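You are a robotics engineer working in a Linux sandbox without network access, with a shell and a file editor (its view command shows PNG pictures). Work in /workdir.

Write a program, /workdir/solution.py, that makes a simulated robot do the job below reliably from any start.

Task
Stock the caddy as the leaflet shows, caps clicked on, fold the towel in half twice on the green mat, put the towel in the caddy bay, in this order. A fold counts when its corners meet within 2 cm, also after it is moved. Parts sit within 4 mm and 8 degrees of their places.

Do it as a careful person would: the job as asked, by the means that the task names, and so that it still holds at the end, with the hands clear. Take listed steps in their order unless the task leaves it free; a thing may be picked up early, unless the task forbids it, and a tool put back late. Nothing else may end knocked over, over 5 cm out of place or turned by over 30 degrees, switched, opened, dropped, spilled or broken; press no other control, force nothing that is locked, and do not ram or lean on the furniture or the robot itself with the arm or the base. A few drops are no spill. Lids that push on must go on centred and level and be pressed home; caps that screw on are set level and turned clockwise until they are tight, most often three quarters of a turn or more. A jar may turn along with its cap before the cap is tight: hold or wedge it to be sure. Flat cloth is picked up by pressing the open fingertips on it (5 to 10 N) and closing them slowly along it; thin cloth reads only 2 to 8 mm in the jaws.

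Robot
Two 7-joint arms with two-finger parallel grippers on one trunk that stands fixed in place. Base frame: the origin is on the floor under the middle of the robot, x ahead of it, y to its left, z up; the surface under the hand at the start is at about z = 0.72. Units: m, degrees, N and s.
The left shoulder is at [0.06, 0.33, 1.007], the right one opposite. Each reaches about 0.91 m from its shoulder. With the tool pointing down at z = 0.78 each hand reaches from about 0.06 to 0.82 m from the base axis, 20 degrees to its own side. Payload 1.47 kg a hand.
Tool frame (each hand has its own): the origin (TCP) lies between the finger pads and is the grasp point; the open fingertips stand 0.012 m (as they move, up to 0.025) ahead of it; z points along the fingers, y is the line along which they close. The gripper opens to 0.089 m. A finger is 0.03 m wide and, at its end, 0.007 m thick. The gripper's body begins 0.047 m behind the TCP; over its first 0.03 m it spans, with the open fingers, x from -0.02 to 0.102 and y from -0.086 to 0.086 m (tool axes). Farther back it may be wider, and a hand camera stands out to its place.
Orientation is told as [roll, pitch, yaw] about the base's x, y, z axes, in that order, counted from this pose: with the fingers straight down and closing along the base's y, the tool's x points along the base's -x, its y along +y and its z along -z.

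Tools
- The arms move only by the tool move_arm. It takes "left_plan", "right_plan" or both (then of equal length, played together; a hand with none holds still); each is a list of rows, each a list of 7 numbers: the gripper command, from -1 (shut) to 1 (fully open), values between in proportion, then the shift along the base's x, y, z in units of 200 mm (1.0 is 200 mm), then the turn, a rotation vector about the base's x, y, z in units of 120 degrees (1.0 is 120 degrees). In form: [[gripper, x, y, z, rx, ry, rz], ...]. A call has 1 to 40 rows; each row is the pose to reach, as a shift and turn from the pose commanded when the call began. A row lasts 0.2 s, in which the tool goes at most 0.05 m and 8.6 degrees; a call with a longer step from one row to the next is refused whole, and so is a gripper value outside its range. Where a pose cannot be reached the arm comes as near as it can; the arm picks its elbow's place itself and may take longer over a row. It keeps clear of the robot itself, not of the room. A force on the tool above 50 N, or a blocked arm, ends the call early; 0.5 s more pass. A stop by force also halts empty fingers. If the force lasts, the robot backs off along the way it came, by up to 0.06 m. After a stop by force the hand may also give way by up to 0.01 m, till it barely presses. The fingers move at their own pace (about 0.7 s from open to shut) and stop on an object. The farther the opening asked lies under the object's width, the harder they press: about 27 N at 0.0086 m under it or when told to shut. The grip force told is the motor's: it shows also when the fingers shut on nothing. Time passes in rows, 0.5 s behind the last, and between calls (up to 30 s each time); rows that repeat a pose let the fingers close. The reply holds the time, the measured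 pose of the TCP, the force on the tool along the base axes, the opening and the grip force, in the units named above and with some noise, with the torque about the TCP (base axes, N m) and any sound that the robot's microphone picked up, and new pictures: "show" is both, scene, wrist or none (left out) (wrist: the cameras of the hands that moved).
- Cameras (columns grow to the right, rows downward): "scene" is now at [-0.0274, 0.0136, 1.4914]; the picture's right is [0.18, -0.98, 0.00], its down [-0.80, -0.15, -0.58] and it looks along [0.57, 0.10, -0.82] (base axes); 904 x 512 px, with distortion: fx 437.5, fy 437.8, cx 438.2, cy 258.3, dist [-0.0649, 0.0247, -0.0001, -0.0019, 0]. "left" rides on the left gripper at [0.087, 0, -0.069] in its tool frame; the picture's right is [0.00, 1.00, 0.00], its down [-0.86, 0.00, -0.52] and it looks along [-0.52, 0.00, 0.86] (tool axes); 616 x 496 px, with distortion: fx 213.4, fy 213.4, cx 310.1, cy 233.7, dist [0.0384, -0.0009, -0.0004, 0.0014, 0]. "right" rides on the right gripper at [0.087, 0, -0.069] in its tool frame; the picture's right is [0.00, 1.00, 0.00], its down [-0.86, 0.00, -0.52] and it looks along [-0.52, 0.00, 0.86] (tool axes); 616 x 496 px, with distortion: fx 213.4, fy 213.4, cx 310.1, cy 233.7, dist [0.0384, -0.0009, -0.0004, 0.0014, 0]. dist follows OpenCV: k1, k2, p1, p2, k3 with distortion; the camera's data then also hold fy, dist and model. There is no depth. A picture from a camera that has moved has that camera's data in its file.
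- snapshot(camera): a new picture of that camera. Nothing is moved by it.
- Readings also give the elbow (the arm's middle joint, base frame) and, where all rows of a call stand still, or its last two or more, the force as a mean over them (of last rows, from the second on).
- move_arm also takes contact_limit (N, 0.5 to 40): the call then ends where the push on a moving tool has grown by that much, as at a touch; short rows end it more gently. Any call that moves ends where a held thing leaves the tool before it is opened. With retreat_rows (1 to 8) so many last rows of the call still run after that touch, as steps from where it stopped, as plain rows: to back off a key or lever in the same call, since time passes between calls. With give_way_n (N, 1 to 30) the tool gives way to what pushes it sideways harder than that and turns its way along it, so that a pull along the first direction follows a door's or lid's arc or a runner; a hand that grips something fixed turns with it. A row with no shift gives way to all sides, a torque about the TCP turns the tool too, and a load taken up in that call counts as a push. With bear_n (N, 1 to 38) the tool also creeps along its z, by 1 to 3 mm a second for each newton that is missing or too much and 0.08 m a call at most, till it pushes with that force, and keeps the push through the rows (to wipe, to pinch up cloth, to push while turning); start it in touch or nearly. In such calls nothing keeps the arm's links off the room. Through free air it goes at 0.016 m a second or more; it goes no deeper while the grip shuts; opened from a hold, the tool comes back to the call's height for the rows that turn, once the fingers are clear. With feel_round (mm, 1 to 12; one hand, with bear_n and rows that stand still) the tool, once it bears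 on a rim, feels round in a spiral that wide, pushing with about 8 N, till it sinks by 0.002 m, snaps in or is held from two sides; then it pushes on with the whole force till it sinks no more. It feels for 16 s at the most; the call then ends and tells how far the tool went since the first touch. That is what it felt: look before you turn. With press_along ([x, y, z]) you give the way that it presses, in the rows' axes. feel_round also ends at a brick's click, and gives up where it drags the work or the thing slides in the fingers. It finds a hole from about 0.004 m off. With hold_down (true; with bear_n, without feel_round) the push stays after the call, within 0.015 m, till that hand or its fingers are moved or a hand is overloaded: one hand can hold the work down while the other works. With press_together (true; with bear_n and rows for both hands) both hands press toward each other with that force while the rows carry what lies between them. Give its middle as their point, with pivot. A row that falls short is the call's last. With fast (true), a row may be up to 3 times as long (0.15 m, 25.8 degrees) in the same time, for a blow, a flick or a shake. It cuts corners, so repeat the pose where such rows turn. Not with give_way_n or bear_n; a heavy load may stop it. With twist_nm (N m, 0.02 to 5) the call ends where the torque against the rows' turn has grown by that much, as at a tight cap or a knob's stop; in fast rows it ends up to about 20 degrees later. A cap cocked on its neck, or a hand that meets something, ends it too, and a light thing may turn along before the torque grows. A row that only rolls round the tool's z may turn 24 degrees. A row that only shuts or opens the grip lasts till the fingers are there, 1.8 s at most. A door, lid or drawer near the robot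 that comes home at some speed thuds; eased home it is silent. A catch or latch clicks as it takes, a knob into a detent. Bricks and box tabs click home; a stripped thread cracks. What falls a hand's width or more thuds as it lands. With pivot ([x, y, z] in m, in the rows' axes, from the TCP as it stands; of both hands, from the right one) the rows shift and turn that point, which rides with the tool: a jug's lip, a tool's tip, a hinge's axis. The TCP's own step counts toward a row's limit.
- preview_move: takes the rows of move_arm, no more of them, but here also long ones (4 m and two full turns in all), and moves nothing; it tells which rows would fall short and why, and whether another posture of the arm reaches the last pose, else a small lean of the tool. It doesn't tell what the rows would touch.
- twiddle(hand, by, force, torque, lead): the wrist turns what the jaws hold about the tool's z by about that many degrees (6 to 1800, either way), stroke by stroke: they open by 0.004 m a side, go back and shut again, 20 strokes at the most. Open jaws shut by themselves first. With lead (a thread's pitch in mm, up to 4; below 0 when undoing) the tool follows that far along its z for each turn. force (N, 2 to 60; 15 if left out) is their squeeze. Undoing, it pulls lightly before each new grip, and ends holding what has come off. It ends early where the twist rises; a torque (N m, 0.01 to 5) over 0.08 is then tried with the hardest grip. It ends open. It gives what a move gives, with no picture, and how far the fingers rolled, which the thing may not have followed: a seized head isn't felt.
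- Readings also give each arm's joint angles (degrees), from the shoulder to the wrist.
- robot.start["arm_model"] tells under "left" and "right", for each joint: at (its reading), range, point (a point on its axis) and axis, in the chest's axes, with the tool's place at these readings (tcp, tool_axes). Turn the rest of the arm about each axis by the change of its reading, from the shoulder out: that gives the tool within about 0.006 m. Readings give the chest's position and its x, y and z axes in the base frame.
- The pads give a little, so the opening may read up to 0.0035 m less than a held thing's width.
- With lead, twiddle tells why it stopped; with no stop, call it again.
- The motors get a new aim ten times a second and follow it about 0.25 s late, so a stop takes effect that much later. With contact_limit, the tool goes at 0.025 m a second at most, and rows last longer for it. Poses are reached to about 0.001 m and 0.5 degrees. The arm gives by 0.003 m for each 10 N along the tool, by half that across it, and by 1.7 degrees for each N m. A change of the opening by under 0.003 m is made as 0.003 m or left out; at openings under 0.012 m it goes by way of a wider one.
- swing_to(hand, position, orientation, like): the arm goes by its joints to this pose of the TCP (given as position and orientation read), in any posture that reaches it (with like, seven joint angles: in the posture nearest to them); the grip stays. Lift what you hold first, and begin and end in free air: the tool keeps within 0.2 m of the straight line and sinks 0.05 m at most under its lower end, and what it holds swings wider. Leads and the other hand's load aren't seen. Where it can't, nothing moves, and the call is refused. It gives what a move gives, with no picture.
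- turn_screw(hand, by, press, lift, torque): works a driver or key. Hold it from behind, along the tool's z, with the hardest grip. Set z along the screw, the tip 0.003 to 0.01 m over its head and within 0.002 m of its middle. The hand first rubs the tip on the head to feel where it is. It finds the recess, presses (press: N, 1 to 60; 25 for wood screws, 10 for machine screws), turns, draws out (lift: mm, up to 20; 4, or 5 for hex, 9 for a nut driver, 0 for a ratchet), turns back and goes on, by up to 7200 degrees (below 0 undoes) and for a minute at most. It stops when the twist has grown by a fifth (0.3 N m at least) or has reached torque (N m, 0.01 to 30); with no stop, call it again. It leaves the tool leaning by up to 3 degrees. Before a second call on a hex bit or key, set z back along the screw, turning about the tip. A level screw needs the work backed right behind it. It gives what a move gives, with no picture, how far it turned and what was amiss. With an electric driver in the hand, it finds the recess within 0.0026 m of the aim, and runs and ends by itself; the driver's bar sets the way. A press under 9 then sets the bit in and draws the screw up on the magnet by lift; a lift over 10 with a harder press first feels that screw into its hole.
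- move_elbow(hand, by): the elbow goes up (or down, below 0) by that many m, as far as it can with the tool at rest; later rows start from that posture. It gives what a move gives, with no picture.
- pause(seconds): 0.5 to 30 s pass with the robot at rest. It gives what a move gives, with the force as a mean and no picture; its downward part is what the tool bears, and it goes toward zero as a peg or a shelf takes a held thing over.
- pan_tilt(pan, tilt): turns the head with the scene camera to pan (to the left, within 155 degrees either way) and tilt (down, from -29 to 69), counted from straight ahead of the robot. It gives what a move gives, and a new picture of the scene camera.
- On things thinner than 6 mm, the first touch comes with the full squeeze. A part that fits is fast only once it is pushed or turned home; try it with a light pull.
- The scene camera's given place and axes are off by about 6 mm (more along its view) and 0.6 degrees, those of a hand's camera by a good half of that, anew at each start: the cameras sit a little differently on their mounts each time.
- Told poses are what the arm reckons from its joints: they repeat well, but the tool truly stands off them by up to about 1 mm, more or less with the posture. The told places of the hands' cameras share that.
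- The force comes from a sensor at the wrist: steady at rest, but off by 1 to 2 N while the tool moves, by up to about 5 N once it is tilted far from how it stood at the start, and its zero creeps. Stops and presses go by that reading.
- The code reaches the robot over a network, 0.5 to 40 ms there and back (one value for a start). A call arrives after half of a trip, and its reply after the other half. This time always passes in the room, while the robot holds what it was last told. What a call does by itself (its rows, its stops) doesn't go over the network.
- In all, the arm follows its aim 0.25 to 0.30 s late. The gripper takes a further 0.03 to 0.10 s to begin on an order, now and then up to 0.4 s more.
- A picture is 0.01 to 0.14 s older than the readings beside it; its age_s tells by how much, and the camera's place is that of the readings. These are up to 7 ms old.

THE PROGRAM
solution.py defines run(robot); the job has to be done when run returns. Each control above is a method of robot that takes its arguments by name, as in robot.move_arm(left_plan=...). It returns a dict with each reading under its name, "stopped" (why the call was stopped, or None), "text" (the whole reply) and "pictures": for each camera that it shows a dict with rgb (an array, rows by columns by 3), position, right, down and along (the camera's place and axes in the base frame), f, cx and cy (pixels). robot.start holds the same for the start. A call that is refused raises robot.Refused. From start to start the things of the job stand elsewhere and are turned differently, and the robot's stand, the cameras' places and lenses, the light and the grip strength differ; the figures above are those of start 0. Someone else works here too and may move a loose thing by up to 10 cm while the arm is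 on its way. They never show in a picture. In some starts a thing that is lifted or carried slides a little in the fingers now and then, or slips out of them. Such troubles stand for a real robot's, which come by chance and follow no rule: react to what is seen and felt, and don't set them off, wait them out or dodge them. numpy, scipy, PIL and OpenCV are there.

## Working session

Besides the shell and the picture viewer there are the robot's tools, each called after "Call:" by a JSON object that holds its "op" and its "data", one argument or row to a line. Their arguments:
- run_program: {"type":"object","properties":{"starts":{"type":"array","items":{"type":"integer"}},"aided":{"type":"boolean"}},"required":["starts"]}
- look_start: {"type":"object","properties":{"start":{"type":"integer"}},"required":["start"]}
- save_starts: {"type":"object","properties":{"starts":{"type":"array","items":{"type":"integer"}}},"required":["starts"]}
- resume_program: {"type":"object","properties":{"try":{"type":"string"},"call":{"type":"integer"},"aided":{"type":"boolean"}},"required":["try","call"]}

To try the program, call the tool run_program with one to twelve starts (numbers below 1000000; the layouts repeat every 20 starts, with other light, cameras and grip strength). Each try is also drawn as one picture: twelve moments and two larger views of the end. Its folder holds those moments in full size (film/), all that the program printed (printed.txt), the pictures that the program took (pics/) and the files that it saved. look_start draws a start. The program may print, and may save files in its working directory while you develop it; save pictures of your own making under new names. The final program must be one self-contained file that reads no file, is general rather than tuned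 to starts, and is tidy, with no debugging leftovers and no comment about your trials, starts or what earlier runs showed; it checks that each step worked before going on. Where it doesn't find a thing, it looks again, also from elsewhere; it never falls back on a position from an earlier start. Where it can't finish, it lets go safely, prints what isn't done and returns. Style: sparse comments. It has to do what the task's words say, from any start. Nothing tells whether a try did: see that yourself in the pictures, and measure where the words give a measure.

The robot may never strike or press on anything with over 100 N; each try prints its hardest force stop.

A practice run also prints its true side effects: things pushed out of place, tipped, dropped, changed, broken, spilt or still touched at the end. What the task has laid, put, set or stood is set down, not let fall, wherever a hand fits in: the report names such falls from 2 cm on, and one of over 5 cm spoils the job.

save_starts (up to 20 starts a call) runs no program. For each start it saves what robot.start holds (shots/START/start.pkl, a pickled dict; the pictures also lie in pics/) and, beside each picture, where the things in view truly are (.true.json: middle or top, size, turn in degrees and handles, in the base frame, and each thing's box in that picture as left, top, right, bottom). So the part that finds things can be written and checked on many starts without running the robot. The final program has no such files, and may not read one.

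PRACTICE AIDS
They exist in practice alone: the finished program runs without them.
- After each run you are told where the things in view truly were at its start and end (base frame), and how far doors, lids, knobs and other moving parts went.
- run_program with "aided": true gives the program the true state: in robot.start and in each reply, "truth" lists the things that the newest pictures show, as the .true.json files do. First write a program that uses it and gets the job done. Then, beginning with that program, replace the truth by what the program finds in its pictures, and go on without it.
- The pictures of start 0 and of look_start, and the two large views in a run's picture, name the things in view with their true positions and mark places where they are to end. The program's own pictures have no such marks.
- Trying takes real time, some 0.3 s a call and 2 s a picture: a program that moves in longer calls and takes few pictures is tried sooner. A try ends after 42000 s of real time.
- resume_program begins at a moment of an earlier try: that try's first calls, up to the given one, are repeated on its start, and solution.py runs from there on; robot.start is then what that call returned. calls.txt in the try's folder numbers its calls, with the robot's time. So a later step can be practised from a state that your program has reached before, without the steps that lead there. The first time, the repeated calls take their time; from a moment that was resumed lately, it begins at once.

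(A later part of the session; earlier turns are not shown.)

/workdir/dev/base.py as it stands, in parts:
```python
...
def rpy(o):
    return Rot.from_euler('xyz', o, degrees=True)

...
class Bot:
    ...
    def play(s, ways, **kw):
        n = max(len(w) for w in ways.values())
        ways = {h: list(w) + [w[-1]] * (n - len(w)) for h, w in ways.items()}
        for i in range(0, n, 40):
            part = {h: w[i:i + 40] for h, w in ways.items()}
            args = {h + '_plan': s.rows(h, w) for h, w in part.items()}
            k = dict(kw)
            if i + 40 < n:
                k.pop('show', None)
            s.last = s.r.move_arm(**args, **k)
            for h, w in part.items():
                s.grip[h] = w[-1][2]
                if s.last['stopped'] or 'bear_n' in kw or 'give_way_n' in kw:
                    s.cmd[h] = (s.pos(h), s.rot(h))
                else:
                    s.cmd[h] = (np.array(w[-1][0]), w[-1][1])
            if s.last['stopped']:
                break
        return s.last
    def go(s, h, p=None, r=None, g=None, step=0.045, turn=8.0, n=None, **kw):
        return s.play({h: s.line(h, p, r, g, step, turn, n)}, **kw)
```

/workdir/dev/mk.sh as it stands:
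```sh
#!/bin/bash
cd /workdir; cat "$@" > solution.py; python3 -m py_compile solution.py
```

View /workdir/tmp/a.png

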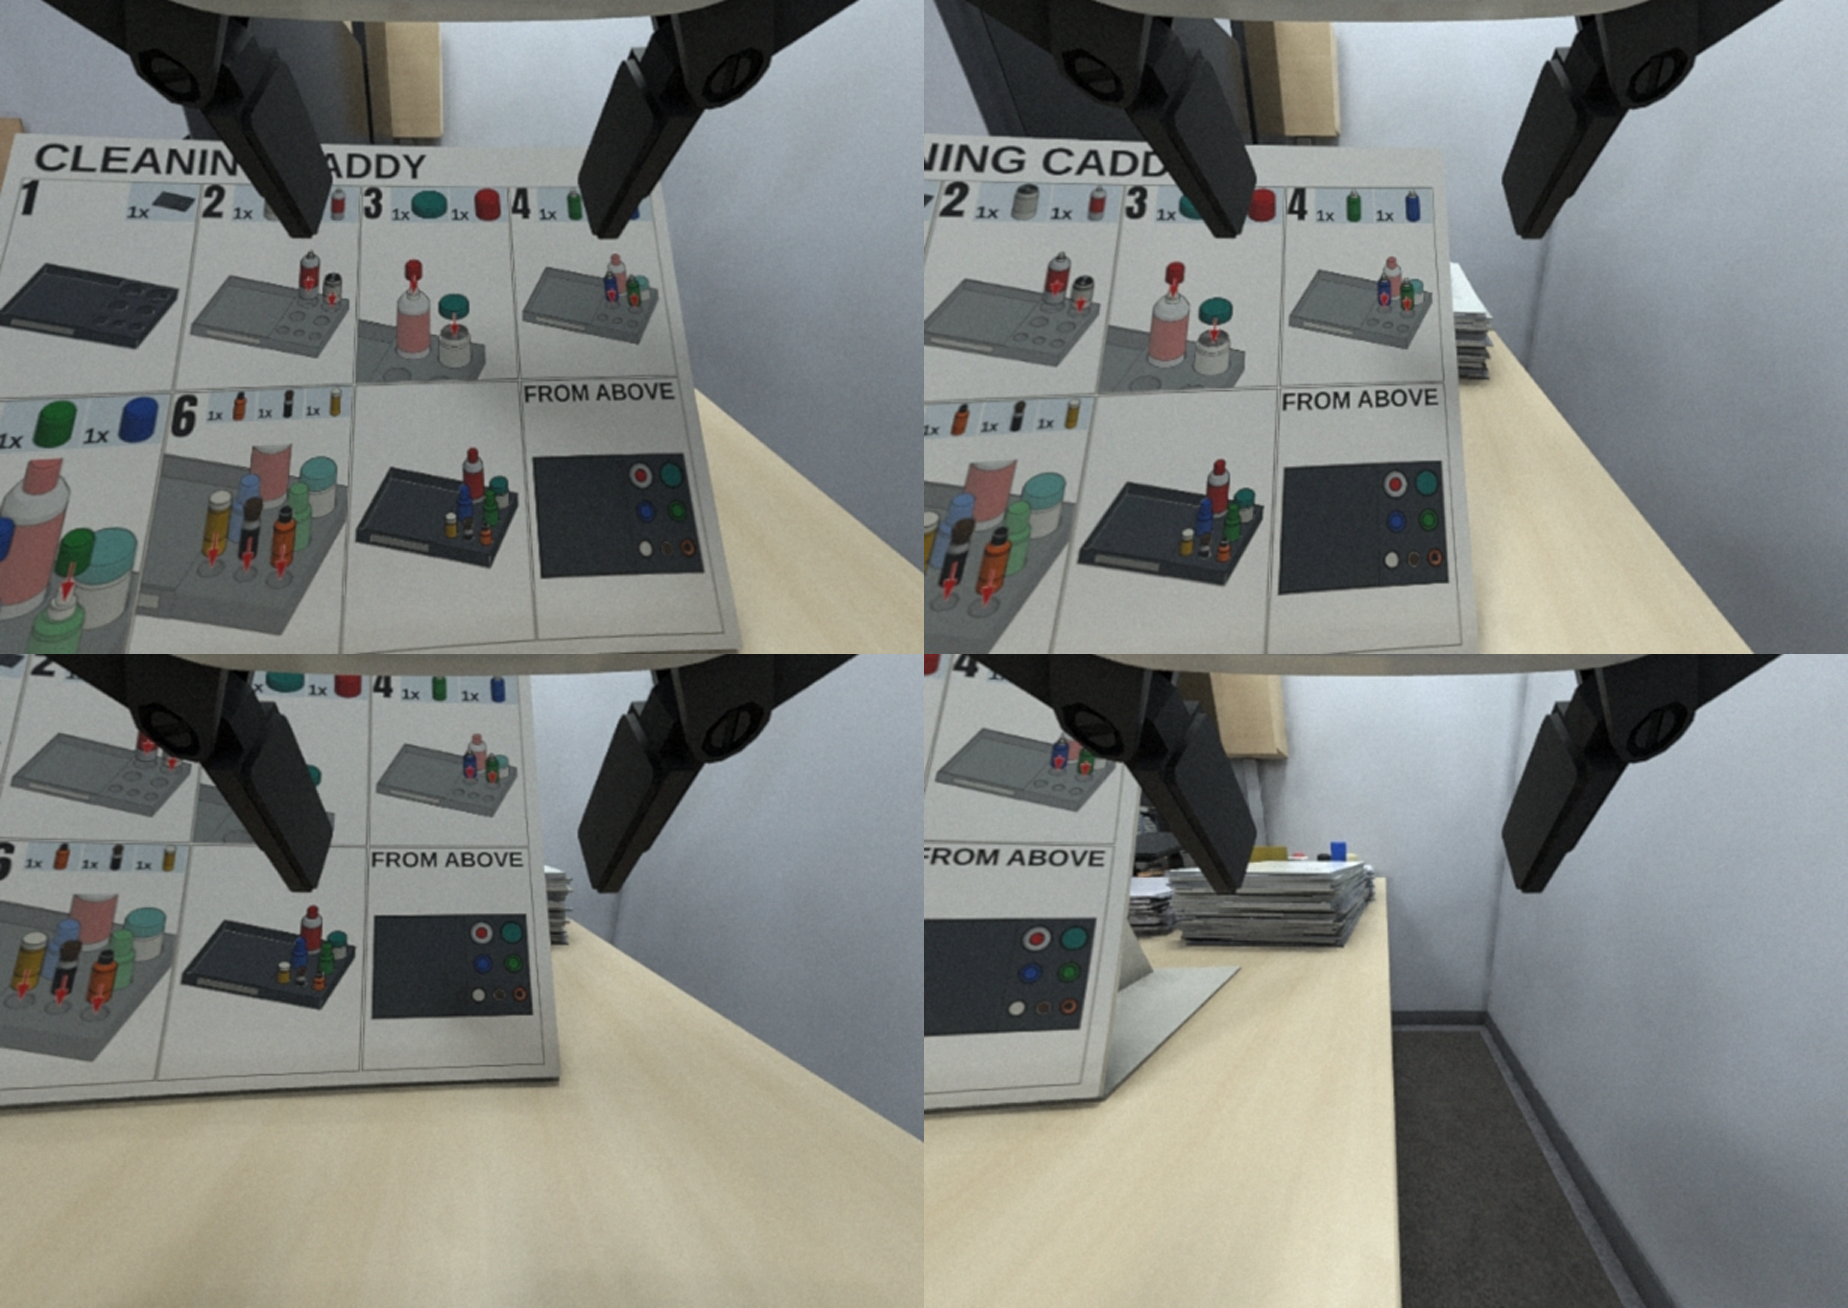

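```bash
cd /workdir && python3 - <<'EOF'
s=open('dev/base.py').read()
s=s.replace("""                if s.last['stopped'] or 'bear_n' in kw or 'give_way_n' in kw:""","""                if s.last['stopped'] or 'bear_n' in kw or 'give_way_n' in kw or h + ' hand out of reach' in s.last['text']:""")
s+='''
def brief(r, tag=''):
    keep = [l for l in r['text'].split('\\n') if not l.startswith(('left_', 'right_', 'chest', 'head', 'time', 'left joints', 'right joints'))]
    print(tag, 't', r['time_s'], *[f"| {h[0]} {r[h + '_position']} {r[h + '_orientation']} F{r[h + '_force']} o{r[h + '_opening']} g{r[h + '_grip_force']}" for h in ('left', 'right')], r['stopped'], keep)

def towel(r):
    for t in r.get('truth', []):
        if t['name'] == 'towel':
            return t
def G(w):
    return min(1.0, w / 0.089 * 2 - 1)
'''
open('dev/base.py','w').write(s)
EOF
cat > dev/e2.py <<'EOF'

def run(robot):
    b = Bot(robot)
    t = towel(robot.start)
    c = np.array(t['own_corners'][3]); m = np.array(t['centre'])
    b.go('right', [0.35, -0.35, 1.1])
    r = b.go('left', [m[0] + 0.06, m[1], 0.87], rpy([0, 15, 0]), show='wrist')
    d = (m - c)[:2]; d /= np.linalg.norm(d)
    p = c[:2] + d * 0.025
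    r = b.go('left', [*p, 0.76], rpy([0, 0, 0]), g=G(0.035), show='wrist'); brief(r, 'above')
    r = b.go('left', [*p, 0.73], n=6, contact_limit=4); brief(r, 'touch')
    P, R = b.cmd['left']
    r = b.play({'left': [(P, R, G(w)) for w in (0.035, 0.035, 0.03, 0.025, 0.02, 0.015, 0.01, 0.005, 0, 0, 0)]}, bear_n=7, show='wrist'); brief(r, 'pinch')
    r = b.go('left', [*p, 0.85], show='both'); brief(r, 'lift'); print(towel(r))
    r = b.go('left', [0.5, 0.25, 1.2], show='both'); brief(r, 'high'); print(towel(r))
    r = b.go('right', [0.5, -0.05, 1.0], rpy([0, 0, -90]) * rpy([0, 60, 0])); brief(r, 'r')
    r = b.go('left', None, rpy([0, 0, -60]), show='scene'); brief(r, 'high'); print(towel(r))
    r = b.go('left', None, rpy([0, 0, -120]), show='scene'); brief(r, 'high'); print(towel(r))
    r = b.go('left', None, rpy([0, 0, -180]), show='scene'); brief(r, 'high'); print(towel(r))
    r = b.go('left', [0.7, 0.25, 1.15]); 
    r = b.go('left', [0.7, 0.25, 1.10]); 
    r = b.go('left', [0.35, 0.25, 0.76], step=0.025, show='both'); brief(r, 'lay'); print(towel(r))
    r = b.go('left', None, g=G(0.03))
    r = b.go('left', [0.35, 0.25, 0.9])
    r = b.go('left', [0.45, 0.25, 0.95], show='both'); print(towel(r))
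EOF
dev/mk.sh dev/base.py dev/e2.py
```

```text
(no output)
```

Call:
{"op": "run_program", "data": {
  "starts": [2],
  "aided": true
}}

```text
start 2: the program ran to its end; ended at 41 s after 17 calls; force stops 0; side effects: none; picture: runs/003_start2/film.png
truly, at the start (base frame, m): cleaning caddy middle [0.645, -0.17, 0.738], turned -88.0 degrees; air duster can middle [0.42, 0.004, 0.8], turned -12.0 degrees; wipes pot middle [0.436, -0.22, 0.761], turned 5.0 degrees; blue spray bottle middle [0.393, -0.152, 0.772], turned -2.0 degrees; green spray bottle middle [0.479, -0.127, 0.772], turned -2.0 degrees; swab tube middle [0.351, -0.301, 0.759], turned 92.0 degrees; keyboard brush middle [0.384, -0.356, 0.76], turned -135.0 degrees; label remover bottle middle [0.39, -0.065, 0.757], turned 38.0 degrees; blue spray cap middle [0.34, -0.101, 0.733], turned 177.0 degrees; green spray cap middle [0.37, -0.242, 0.733], turned -146.0 degrees; red spray cap middle [0.327, -0.353, 0.733], turned -12.0 degrees; teal pot lid middle [0.472, -0.326, 0.728], turned -70.0 degrees; towel middle [0.505, 0.295, 0.74], its own corners [[0.535, 0.346, 0.723], [0.598, 0.261, 0.76], [0.581, 0.204, 0.723], [0.371, 0.29, 0.723]], 30% lying open; green mat top [0.56, 0.25, 0.722], turned -90.0 degrees; caddy bay top [0.643, -0.1, 0.725], turned -88.0 degrees
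truly, at the end (base frame, m): cleaning caddy middle [0.645, -0.17, 0.738], turned -88.0 degrees; air duster can middle [0.42, 0.004, 0.8], turned -12.0 degrees; wipes pot middle [0.436, -0.22, 0.761], turned 5.0 degrees; blue spray bottle middle [0.393, -0.152, 0.772], turned -2.0 degrees; green spray bottle middle [0.479, -0.127, 0.772], turned -2.0 degrees; swab tube middle [0.351, -0.301, 0.759], turned 92.0 degrees; keyboard brush middle [0.384, -0.356, 0.76], turned -135.0 degrees; label remover bottle middle [0.39, -0.065, 0.757], turned 38.0 degrees; blue spray cap middle [0.34, -0.101, 0.733], turned 177.0 degrees; green spray cap middle [0.37, -0.242, 0.733], turned -146.0 degrees; red spray cap middle [0.327, -0.353, 0.733], turned -12.0 degrees; teal pot lid middle [0.472, -0.326, 0.728], turned -70.0 degrees; towel middle [0.504, 0.295, 0.74], its own corners [[0.535, 0.346, 0.723], [0.598, 0.261, 0.759], [0.578, 0.199, 0.726], [0.369, 0.288, 0.723]], 30% lying open; green mat top [0.56, 0.25, 0.722], turned -90.0 degrees; caddy bay top [0.643, -0.1, 0.725], turned -88.0 degrees
0.2, -0.2] o0.0889 g0.1 None ['left hand out of reach, approached as far as the arm can: row 8 (row 8: joint 7 at its end (1 is at the shoulder); short by 0.001 m and 6.0 degrees)']
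{'name': 'towel', 'centre': [0.504, 0.295, 0.74], 'corners': [[0.578, 0.199, 0.726], [0.563, 0.361, 0.73], [0.349, 0.295, 0.735], [0.358, 0.284, 0.736]], 'top_z': 0.775, 'own_corners': [[0.535, 0.346, 0.723], [0.598, 0.261, 0.759], [0.578, 0.199, 0.726], [0.369, 0.288, 0.723]], 'lies_open': 0.3}
high t 30.0 | l [0.4994, 0.2507, 1.1967] [-0.3, 0.2, -54.7] F[0.4, -0.2, 0.2] o0.0 g19.8 | r [0.4995, -0.0503, 0.9997] [0.0, 60.2, -90.1] F[-0.3, -0.2, -0.2] o0.0889 g0.1 None ['left hand out of reach, approached as far as the arm can: row 1 (row 1: joint 7 at its end (1 is at the shoulder); short by 0.001 m and 7.0 degrees)']
{'name': 'towel', 'centre': [0.504, 0.295, 0.74], 'corners': [[0.578, 0.199, 0.726], [0.563, 0.361, 0.73], [0.349, 0.295, 0.735], [0.358, 0.284, 0.736]], 'top_z': 0.775, 'own_corners': [[0.535, 0.346, 0.723], [0.598, 0.261, 0.759], [0.578, 0.199, 0.726], [0.369, 0.288, 0.723]], 'lies_open': 0.3}
high t 30.8 | l [0.4994, 0.2507, 1.1968] [-0.2, 0.2, -54.7] F[0.4, -0.1, 0.4] o0.0 g20.3 | r [0.4995, -0.0503, 0.9997] [0.0, 60.2, -90.1] F[-0.4, -0.1, -0.1] o0.0889 g0.1 None ['left hand out of reach, approached as far as the arm can: row 1 (row 1: joint 7 at its end (1 is at the shoulder); short by 0.0 m and 8.0 degrees)']
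{'name': 'towel', 'centre': [0.504, 0.295, 0.74], 'corners': [[0.578, 0.199, 0.726], [0.563, 0.361, 0.73], [0.349, 0.295, 0.735], [0.358, 0.284, 0.736]], 'top_z': 0.775, 'own_corners': [[0.535, 0.346, 0.723], [0.598, 0.261, 0.759], [0.578, 0.199, 0.726], [0.369, 0.288, 0.723]], 'lies_open': 0.3}
lay t 36.6 | l [0.3504, 0.2499, 0.7598] [-0.6, 0.2, -54.3] F[0.0, 0.0, 0.0] o0.0 g19.3 | r [0.4997, -0.0502, 0.9997] [0.0, 60.2, -90.1] F[-0.2, -0.3, -0.2] o0.0889 g0.1 None []
{'name': 'towel', 'centre': [0.504, 0.295, 0.74], 'corners': [[0.578, 0.199, 0.726], [0.563, 0.361, 0.73], [0.349, 0.295, 0.735], [0.358, 0.284, 0.736]], 'top_z': 0.775, 'own_corners': [[0.535, 0.346, 0.723], [0.598, 0.261, 0.759], [0.578, 0.199, 0.726], [0.369, 0.288, 0.723]], 'lies_open': 0.3}
{'name': 'towel', 'centre': [0.504, 0.295, 0.74], 'corners': [[0.578, 0.199, 0.726], [0.563, 0.361, 0.73], [0.349, 0.295, 0.735], [0.358, 0.284, 0.736]], 'top_z': 0.775, 'own_corners': [[0.535, 0.346, 0.723], [0.598, 0.261, 0.759], [0.578, 0.199, 0.726], [0.369, 0.288, 0.723]], 'lies_open': 0.3}
```

```bash
cd /workdir; cat > dev/sheet.py <<'EOF'
#!/usr/bin/env python3
# usage: sheet.py rundir cols scale pattern [out]   (pattern: regex on file names)
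import sys,glob,re,os,cv2,numpy as np
d,cols,sc,pat=sys.argv[1],int(sys.argv[2]),float(sys.argv[3]),sys.argv[4]
if not os.path.isdir(d): d=sorted(glob.glob(f'/workdir/runs/{d}*'))[-1]
fs=[f for f in sorted(glob.glob(d+'/pics/*.png')+glob.glob(d+'/*.png')+glob.glob(d+'/*.jpg')) if re.search(pat,os.path.basename(f))]
ims=[]
for f in fs:
    im=cv2.imread(f); n=os.path.basename(f)[:-4]
    if n.endswith('scene') and im.shape[1]==904: im=im[:496,150:766]
    im=cv2.resize(im,None,fx=sc,fy=sc,interpolation=cv2.INTER_AREA if sc<1 else cv2.INTER_CUBIC)
    cv2.putText(im,n,(4,16),0,0.55,(0,0,255),2); ims.append(im)
H=max(i.shape[0] for i in ims);W=max(i.shape[1] for i in ims)
ims=[cv2.copyMakeBorder(i,0,H-i.shape[0],0,W-i.shape[1],0) for i in ims]
while len(ims)%cols: ims.append(ims[0]*0)
cv2.imwrite(sys.argv[5] if len(sys.argv)>5 else '/workdir/tmp/a.png',np.vstack([np.hstack(ims[k:k+cols]) for k in range(0,len(ims),cols)]))
print(d,len(fs))
EOF
chmod +x dev/sheet.py; d=$(ls -d runs/* | tail -1); cat $d/printed.txt; dev/sheet.py $d 4 0.75 '^0(?!00)'
```

```text
above t 6.3 | l [0.3964, 0.291, 0.7595] [-0.2, -0.1, 0.0] F[0.0, 0.0, 0.3] o0.0348 g0.0 | r [0.3498, -0.3503, 1.0995] [0.0, 0.0, 0.0] F[-0.1, 0.2, -0.1] o0.0889 g0.0 None []
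touch t 7.6 | l [0.3968, 0.2909, 0.7491] [-0.1, 0.0, 0.0] F[0.0, -0.1, 2.2] o0.0348 g0.0 | r [0.3498, -0.3503, 1.0995] [0.0, 0.0, 0.0] F[0.1, 0.1, -0.1] o0.0889 g0.0 stopped in row 4 (left hand): the force on the tool changed by as much as was asked; the commanded pose now lies on the row's line, as far along as the tool got ["stopped in row 4 (left hand): the force on the tool changed by as much as was asked; the commanded pose now lies on the row's line, as far along as the tool got"]
pinch t 17.4 | l [0.3956, 0.2904, 0.7484] [-0.1, 0.1, 0.0] F[0.2, 0.7, 1.5] o0.0 g19.4 | r [0.3497, -0.3504, 1.0995] [0.0, 0.0, 0.0] F[0.2, 0.0, -0.2] o0.0889 g0.0 None []
lift t 18.5 | l [0.3957, 0.2911, 0.8485] [-0.1, -0.2, 0.1] F[-0.3, 0.3, 0.2] o0.0 g19.3 | r [0.3498, -0.3503, 1.0996] [0.0, 0.0, 0.0] F[-0.3, 0.3, 0.0] o0.0889 g0.0 None []
{'name': 'towel', 'centre': [0.504, 0.295, 0.74], 'corners': [[0.578, 0.199, 0.726], [0.563, 0.361, 0.73], [0.349, 0.295, 0.735], [0.358, 0.284, 0.736]], 'top_z': 0.775, 'own_corners': [[0.535, 0.346, 0.723], [0.598, 0.261, 0.759], [0.578, 0.199, 0.726], [0.369, 0.288, 0.723]], 'lies_open': 0.3}
high t 20.9 | l [0.5001, 0.2511, 1.1983] [-0.1, 0.0, 0.0] F[0.1, 0.4, -0.1] o0.0 g19.6 | r [0.3498, -0.3501, 1.0993] [0.0, 0.0, 0.0] F[-0.2, 0.4, 0.1] o0.0889 g0.1 None []
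{'name': 'towel', 'centre': [0.504, 0.295, 0.74], 'corners': [[0.578, 0.199, 0.726], [0.563, 0.361, 0.73], [0.349, 0.295, 0.735], [0.358, 0.284, 0.736]], 'top_z': 0.775, 'own_corners': [[0.535, 0.346, 0.723], [0.598, 0.261, 0.759], [0.578, 0.199, 0.726], [0.369, 0.288, 0.723]], 'lies_open': 0.3}
r t 24.4 | l [0.5004, 0.2507, 1.1986] [-0.1, -0.1, 0.0] F[-0.2, 0.5, 0.1] o0.0 g19.3 | r [0.4995, -0.0501, 0.9993] [-0.1, 60.1, -90.2] F[-0.8, -0.1, 0.0] o0.0889 g0.1 None []
high t 29.3 | l [0.5002, 0.2508, 1.1979] [0.2, -0.1, -54.2] F[-0.2, 0.1, 0.5] o0.0 g19.6 | r [0.4994, -0.0502, 0.9997] [0.0, 60.2, -90.1] F[-0.3, -0.2, -0.2] o0.0889 g0.1 None ['left hand out of reach, approached as far as the arm can: row 8 (row 8: joint 7 at its end (1 is at the shoulder); short by 0.001 m and 6.0 degrees)']
{'name': 'towel', 'centre': [0.504, 0.295, 0.74], 'corners': [[0.578, 0.199, 0.726], [0.563, 0.361, 0.73], [0.349, 0.295, 0.735], [0.358, 0.284, 0.736]], 'top_z': 0.775, 'own_corners': [[0.535, 0.346, 0.723], [0.598, 0.261, 0.759], [0.578, 0.199, 0.726], [0.369, 0.288, 0.723]], 'lies_open': 0.3}
high t 30.0 | l [0.4994, 0.2507, 1.1967] [-0.3, 0.2, -54.7] F[0.4, -0.2, 0.2] o0.0 g19.8 | r [0.4995, -0.0503, 0.9997] [0.0, 60.2, -90.1] F[-0.3, -0.2, -0.2] o0.0889 g0.1 None ['left hand out of reach, approached as far as the arm can: row 1 (row 1: joint 7 at its end (1 is at the shoulder); short by 0.001 m and 7.0 degrees)']
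{'name': 'towel', 'centre': [0.504, 0.295, 0.74], 'corners': [[0.578, 0.199, 0.726], [0.563, 0.361, 0.73], [0.349, 0.295, 0.735], [0.358, 0.284, 0.736]], 'top_z': 0.775, 'own_corners': [[0.535, 0.346, 0.723], [0.598, 0.261, 0.759], [0.578, 0.199, 0.726], [0.369, 0.288, 0.723]], 'lies_open': 0.3}
high t 30.8 | l [0.4994, 0.2507, 1.1968] [-0.2, 0.2, -54.7] F[0.4, -0.1, 0.4] o0.0 g20.3 | r [0.4995, -0.0503, 0.9997] [0.0, 60.2, -90.1] F[-0.4, -0.1, -0.1] o0.0889 g0.1 None ['left hand out of reach, approached as far as the arm can: row 1 (row 1: joint 7 at its end (1 is at the shoulder); short by 0.0 m and 8.0 degrees)']
{'name': 'towel', 'centre': [0.504, 0.295, 0.74], 'corners': [[0.578, 0.199, 0.726], [0.563, 0.361, 0.73], [0.349, 0.295, 0.735], [0.358, 0.284, 0.736]], 'top_z': 0.775, 'own_corners': [[0.535, 0.346, 0.723], [0.598, 0.261, 0.759], [0.578, 0.199, 0.726], [0.369, 0.288, 0.723]], 'lies_open': 0.3}
lay t 36.6 | l [0.3504, 0.2499, 0.7598] [-0.6, 0.2, -54.3] F[0.0, 0.0, 0.0] o0.0 g19.3 | r [0.4997, -0.0502, 0.9997] [0.0, 60.2, -90.1] F[-0.2, -0.3, -0.2] o0.0889 g0.1 None []
{'name': 'towel', 'centre': [0.504, 0.295, 0.74], 'corners': [[0.578, 0.199, 0.726], [0.563, 0.361, 0.73], [0.349, 0.295, 0.735], [0.358, 0.284, 0.736]], 'top_z': 0.775, 'own_corners': [[0.535, 0.346, 0.723], [0.598, 0.261, 0.759], [0.578, 0.199, 0.726], [0.369, 0.288, 0.723]], 'lies_open': 0.3}
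{'name': 'towel', 'centre': [0.504, 0.295, 0.74], 'corners': [[0.578, 0.199, 0.726], [0.563, 0.361, 0.73], [0.349, 0.295, 0.735], [0.358, 0.284, 0.736]], 'top_z': 0.775, 'own_corners': [[0.535, 0.346, 0.723], [0.598, 0.261, 0.759], [0.578, 0.199, 0.726], [0.369, 0.288, 0.723]], 'lies_open': 0.3}
runs/003_start2 14
```

```bash
cd /workdir; ls runs/003_start2/pics/*.png | xargs -n1 basename | tr '\n' ' '; dev/sheet.py runs/003_start2 2 1.4 '^00[1-9]_left'
```

```text
000_left.png 000_right.png 000_scene.png 002_left.png 003_left.png 006_left.png 008_left.png 008_scene.png 009_left.png 009_scene.png 011_scene.png 012_scene.png 013_scene.png 016_left.png 016_scene.png 019_left.png 019_scene.png runs/003_start2 5
```

View /workdir/tmp/a.png

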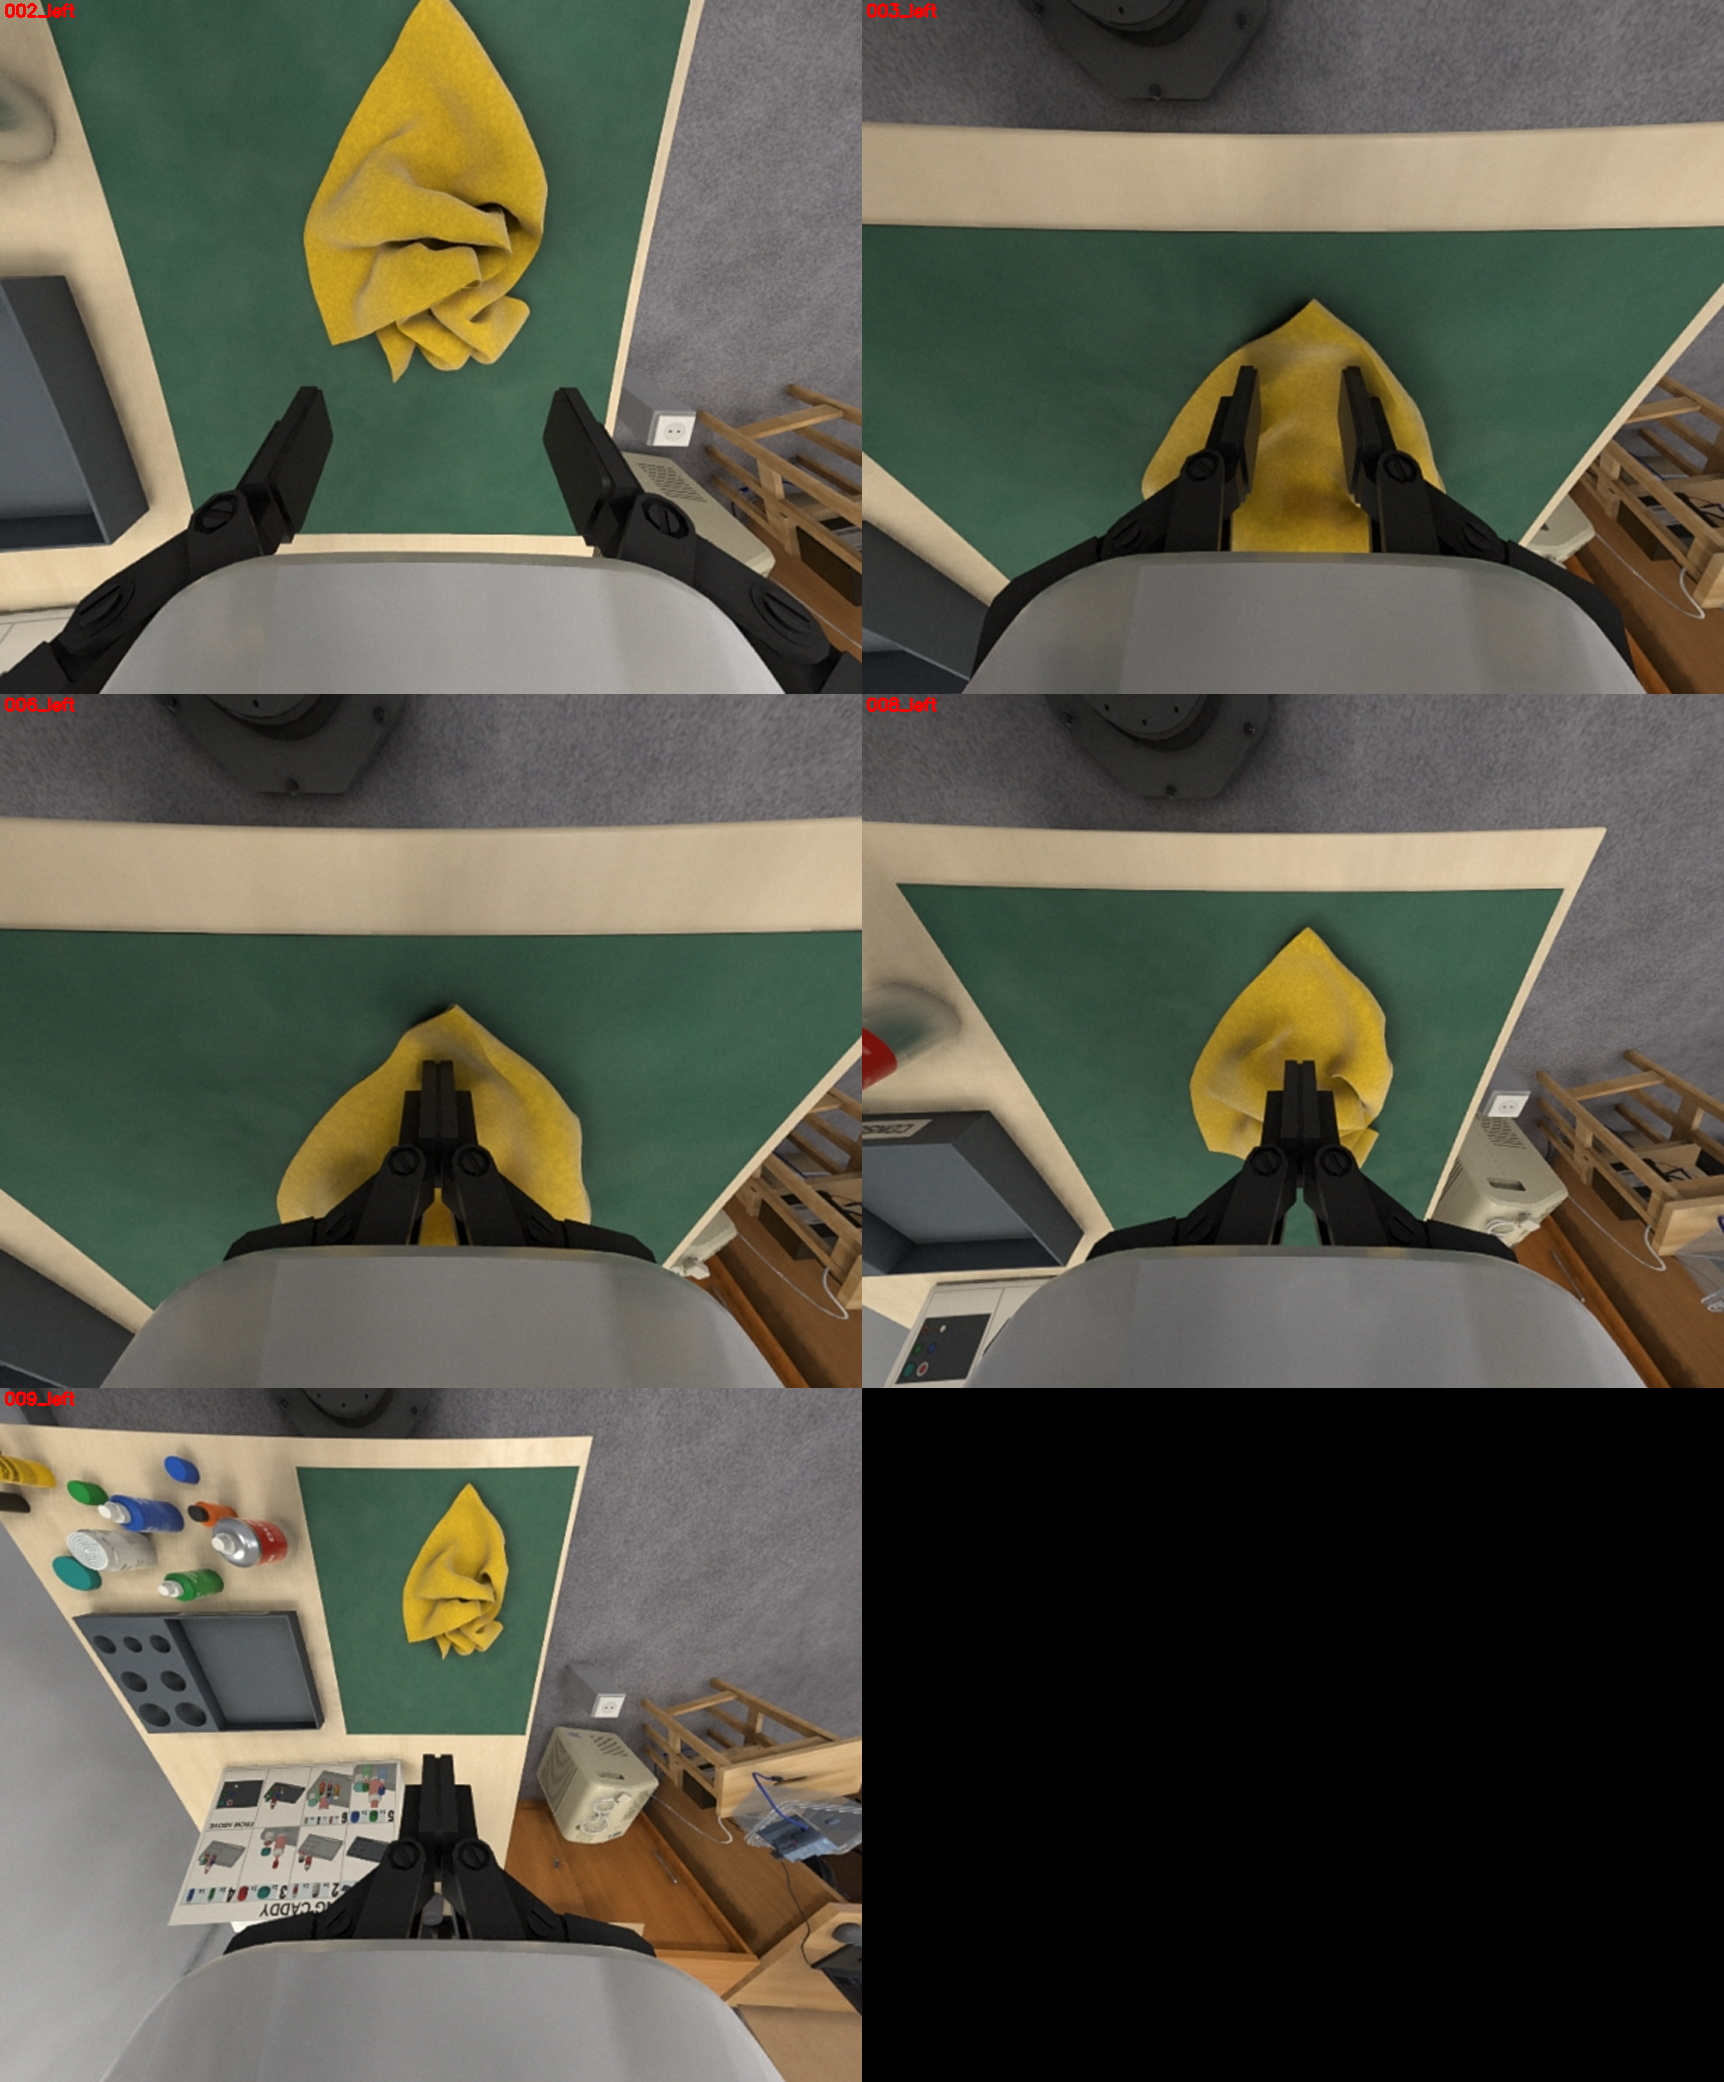

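```bash
cd /workdir && cat >> dev/base.py <<'EOF'

def tw(r):
    t = towel(r)
    if t:
        c = np.array(t['own_corners'])
        print('   towel', t['own_corners'], 'open', t['lies_open'], 'top', t['top_z'], 'sides', np.round(np.linalg.norm(c - np.roll(c, 1, 0), axis=1), 3))
def hb(r, h, tag=''):
    keep = [l[:150] for l in r['text'].split('\n') if not l.startswith(('left_', 'right_', 'chest', 'head', 'time', 'left joints', 'right joints', 'stopped in row'))]
    print(tag, 't', r['time_s'], f"{r[h + '_position']} {r[h + '_orientation']} F{r[h + '_force']} o{r[h + '_opening']} g{r[h + '_grip_force']}", 'STOP' if r['stopped'] else '', keep or '')
EOF
cat > dev/e2.py <<'EOF'

def pinch(b, h, p, R, w0, force, n):
    r = b.go(h, [*p, 0.80], R, g=G(w0))
    r = b.go(h, [*p, 0.76])
    r = b.go(h, [*p, 0.725], n=6, contact_limit=4); hb(r, h, 'touch')
    P, R = b.cmd[h]
    r = b.play({h: [(P, R, G(w0))] * 3}, bear_n=force); hb(r, h, 'bear')
    P, R = b.cmd[h]
    r = b.play({h: [(P, R, G(w)) for w in list(np.linspace(w0, 0, n)) + [0]]}, bear_n=force, show='wrist'); hb(r, h, f'pinch {w0} {force} {n}')
    r = b.go(h, [*p, 0.80], show='wrist'); hb(r, h, 'lift'); tw(r)
    return r['left_opening'] > 0.001

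def run(robot):
    b = Bot(robot)
    t = towel(robot.start)
    c = np.array(t['own_corners'][2]); m = np.array(t['centre'])
    b.go('right', [0.35, -0.35, 1.1])
    p = np.array([0.555, 0.218])
    for w0, f, n in ((0.035, 7, 3), (0.05, 7, 6), (0.07, 7, 8), (0.089, 9, 10)):
        if pinch(b, 'left', p, rpy([0, 0, -20]), w0, f, n):
            break
    r = b.go('left', [0.5, 0.25, 1.2], rpy([0, 0, 0]), show='both'); hb(r, 'left', 'high'); tw(r)
    r = b.go('right', [0.5, -0.05, 1.0], rpy([0, 0, -90]) * rpy([0, 60, 0]))
    r = b.go('left', None, rpy([0, 0, 60]), show='scene'); tw(r)
    r = b.go('left', None, rpy([0, 0, 120]), show='scene'); tw(r)
    r = b.go('left', None, rpy([0, 0, 180]), show='scene'); tw(r)
    r = b.go('left', [0.7, 0.25, 1.15]); 
    r = b.go('left', [0.7, 0.25, 1.10]); 
    r = b.go('left', [0.35, 0.25, 0.76], step=0.025, show='both'); hb(r, 'left', 'lay'); tw(r)
    r = b.go('left', None, g=G(0.03))
    r = b.go('left', [0.35, 0.25, 0.9])
    r = b.go('left', [0.45, 0.25, 0.95], rpy([0, 0, 0]), show='both'); tw(r)
EOF
dev/mk.sh dev/base.py dev/e2.py
```

```text
(no output)
```

Call:
{"op": "run_program", "data": {
  "starts": [2],
  "aided": true
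}}

```text
start 2: the program ran to its end; ended at 42 s after 18 calls; force stops 0; side effects: none; picture: runs/004_start2/film.png
truly, at the start (base frame, m): cleaning caddy middle [0.645, -0.17, 0.738], turned -88.0 degrees; air duster can middle [0.42, 0.004, 0.8], turned -12.0 degrees; wipes pot middle [0.436, -0.22, 0.761], turned 5.0 degrees; blue spray bottle middle [0.393, -0.152, 0.772], turned -2.0 degrees; green spray bottle middle [0.479, -0.127, 0.772], turned -2.0 degrees; swab tube middle [0.351, -0.301, 0.759], turned 92.0 degrees; keyboard brush middle [0.384, -0.356, 0.76], turned -135.0 degrees; label remover bottle middle [0.39, -0.065, 0.757], turned 38.0 degrees; blue spray cap middle [0.34, -0.101, 0.733], turned 177.0 degrees; green spray cap middle [0.37, -0.242, 0.733], turned -146.0 degrees; red spray cap middle [0.327, -0.353, 0.733], turned -12.0 degrees; teal pot lid middle [0.472, -0.326, 0.728], turned -70.0 degrees; towel middle [0.505, 0.295, 0.74], its own corners [[0.535, 0.346, 0.723], [0.598, 0.261, 0.76], [0.581, 0.204, 0.723], [0.371, 0.29, 0.723]], 30% lying open; green mat top [0.56, 0.25, 0.722], turned -90.0 degrees; caddy bay top [0.643, -0.1, 0.725], turned -88.0 degrees
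truly, at the end (base frame, m): cleaning caddy middle [0.645, -0.17, 0.738], turned -88.0 degrees; air duster can middle [0.42, 0.004, 0.8], turned -12.0 degrees; wipes pot middle [0.436, -0.22, 0.761], turned 5.0 degrees; blue spray bottle middle [0.393, -0.152, 0.772], turned -2.0 degrees; green spray bottle middle [0.479, -0.127, 0.772], turned -2.0 degrees; swab tube middle [0.351, -0.301, 0.759], turned 92.0 degrees; keyboard brush middle [0.384, -0.356, 0.76], turned -135.0 degrees; label remover bottle middle [0.39, -0.065, 0.757], turned 38.0 degrees; blue spray cap middle [0.34, -0.101, 0.733], turned 177.0 degrees; green spray cap middle [0.37, -0.242, 0.733], turned -146.0 degrees; red spray cap middle [0.327, -0.353, 0.733], turned -12.0 degrees; teal pot lid middle [0.472, -0.326, 0.728], turned -70.0 degrees; towel middle [0.532, 0.22, 0.735], its own corners [[0.573, 0.213, 0.723], [0.628, 0.256, 0.727], [0.327, 0.266, 0.723], [0.573, 0.263, 0.742]], 28% lying open; green mat top [0.56, 0.25, 0.722], turned -90.0 degrees; caddy bay top [0.643, -0.1, 0.725], turned -88.0 degrees
touch t 5.6 [0.5555, 0.2181, 0.7494] [0.1, -0.2, -20.0] F[-0.1, 0.3, 1.8] o0.0348 g0.0 STOP 
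bear t 6.7 [0.5553, 0.2179, 0.7488] [0.3, -0.3, -20.0] F[-0.3, 0.7, 5.8] o0.0352 g0.2  
pinch 0.035 7 3 t 13.4 [0.556, 0.2194, 0.7485] [0.4, -0.1, -19.7] F[-0.8, 2.4, 7.2] o0.0024 g8.9  
lift t 14.4 [0.5533, 0.2165, 0.7966] [0.3, -0.1, -19.7] F[0.2, 0.6, 0.1] o0.0024 g9.0  
   towel [[0.535, 0.346, 0.723], [0.59, 0.251, 0.759], [0.577, 0.199, 0.771], [0.371, 0.29, 0.723]] open 0.29 top 0.776 sides [0.173 0.116 0.055 0.23 ]
high t 17.0 [0.4996, 0.2488, 1.1966] [-0.5, -0.2, -0.3] F[0.5, 1.4, -0.4] o0.002 g8.8  
   towel [[0.543, 0.218, 0.764], [0.474, 0.236, 0.861], [0.529, 0.243, 1.168], [0.478, 0.228, 0.913]] open 0.11 top 1.176 sides [0.163 0.12  0.312 0.26 ]
   towel [[0.477, 0.285, 0.762], [0.511, 0.215, 0.86], [0.518, 0.272, 1.169], [0.506, 0.233, 0.913]] open 0.11 top 1.177 sides [0.162 0.125 0.314 0.259]
   towel [[0.457, 0.248, 0.761], [0.535, 0.241, 0.86], [0.489, 0.277, 1.17], [0.519, 0.246, 0.912]] open 0.11 top 1.177 sides [0.163 0.126 0.315 0.262]
   towel [[0.479, 0.216, 0.761], [0.525, 0.276, 0.86], [0.47, 0.255, 1.171], [0.512, 0.264, 0.913]] open 0.11 top 1.178 sides [0.163 0.125 0.317 0.262]
lay t 34.1 [0.35, 0.2496, 0.7597] [-0.5, 0.1, 179.6] F[0.3, 0.3, 0.0] o0.0024 g8.3  
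   towel [[0.573, 0.213, 0.723], [0.629, 0.256, 0.727], [0.323, 0.261, 0.733], [0.573, 0.263, 0.742]] open 0.28 top 0.762 sides [0.053 0.071 0.306 0.25 ]
   towel [[0.573, 0.213, 0.723], [0.628, 0.256, 0.727], [0.327, 0.266, 0.723], [0.573, 0.263, 0.742]] open 0.28 top 0.762 sides [0.053 0.07  0.301 0.247]
```

```bash
cd /workdir; d=$(ls -d runs/* | tail -1); head -c 2500 $d/printed.txt; dev/sheet.py $d 4 0.7 '^(?!000)\d\d\d'
```

```text
touch t 5.6 [0.5555, 0.2181, 0.7494] [0.1, -0.2, -20.0] F[-0.1, 0.3, 1.8] o0.0348 g0.0 STOP 
bear t 6.7 [0.5553, 0.2179, 0.7488] [0.3, -0.3, -20.0] F[-0.3, 0.7, 5.8] o0.0352 g0.2  
pinch 0.035 7 3 t 13.4 [0.556, 0.2194, 0.7485] [0.4, -0.1, -19.7] F[-0.8, 2.4, 7.2] o0.0024 g8.9  
lift t 14.4 [0.5533, 0.2165, 0.7966] [0.3, -0.1, -19.7] F[0.2, 0.6, 0.1] o0.0024 g9.0  
   towel [[0.535, 0.346, 0.723], [0.59, 0.251, 0.759], [0.577, 0.199, 0.771], [0.371, 0.29, 0.723]] open 0.29 top 0.776 sides [0.173 0.116 0.055 0.23 ]
high t 17.0 [0.4996, 0.2488, 1.1966] [-0.5, -0.2, -0.3] F[0.5, 1.4, -0.4] o0.002 g8.8  
   towel [[0.543, 0.218, 0.764], [0.474, 0.236, 0.861], [0.529, 0.243, 1.168], [0.478, 0.228, 0.913]] open 0.11 top 1.176 sides [0.163 0.12  0.312 0.26 ]
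   towel [[0.477, 0.285, 0.762], [0.511, 0.215, 0.86], [0.518, 0.272, 1.169], [0.506, 0.233, 0.913]] open 0.11 top 1.177 sides [0.162 0.125 0.314 0.259]
   towel [[0.457, 0.248, 0.761], [0.535, 0.241, 0.86], [0.489, 0.277, 1.17], [0.519, 0.246, 0.912]] open 0.11 top 1.177 sides [0.163 0.126 0.315 0.262]
   towel [[0.479, 0.216, 0.761], [0.525, 0.276, 0.86], [0.47, 0.255, 1.171], [0.512, 0.264, 0.913]] open 0.11 top 1.178 sides [0.163 0.125 0.317 0.262]
lay t 34.1 [0.35, 0.2496, 0.7597] [-0.5, 0.1, 179.6] F[0.3, 0.3, 0.0] o0.0024 g8.3  
   towel [[0.573, 0.213, 0.723], [0.629, 0.256, 0.727], [0.323, 0.261, 0.733], [0.573, 0.263, 0.742]] open 0.28 top 0.762 sides [0.053 0.071 0.306 0.25 ]
   towel [[0.573, 0.213, 0.723], [0.628, 0.256, 0.727], [0.327, 0.266, 0.723], [0.573, 0.263, 0.742]] open 0.28 top 0.762 sides [0.053 0.07  0.301 0.247]
runs/004_start2 11
```

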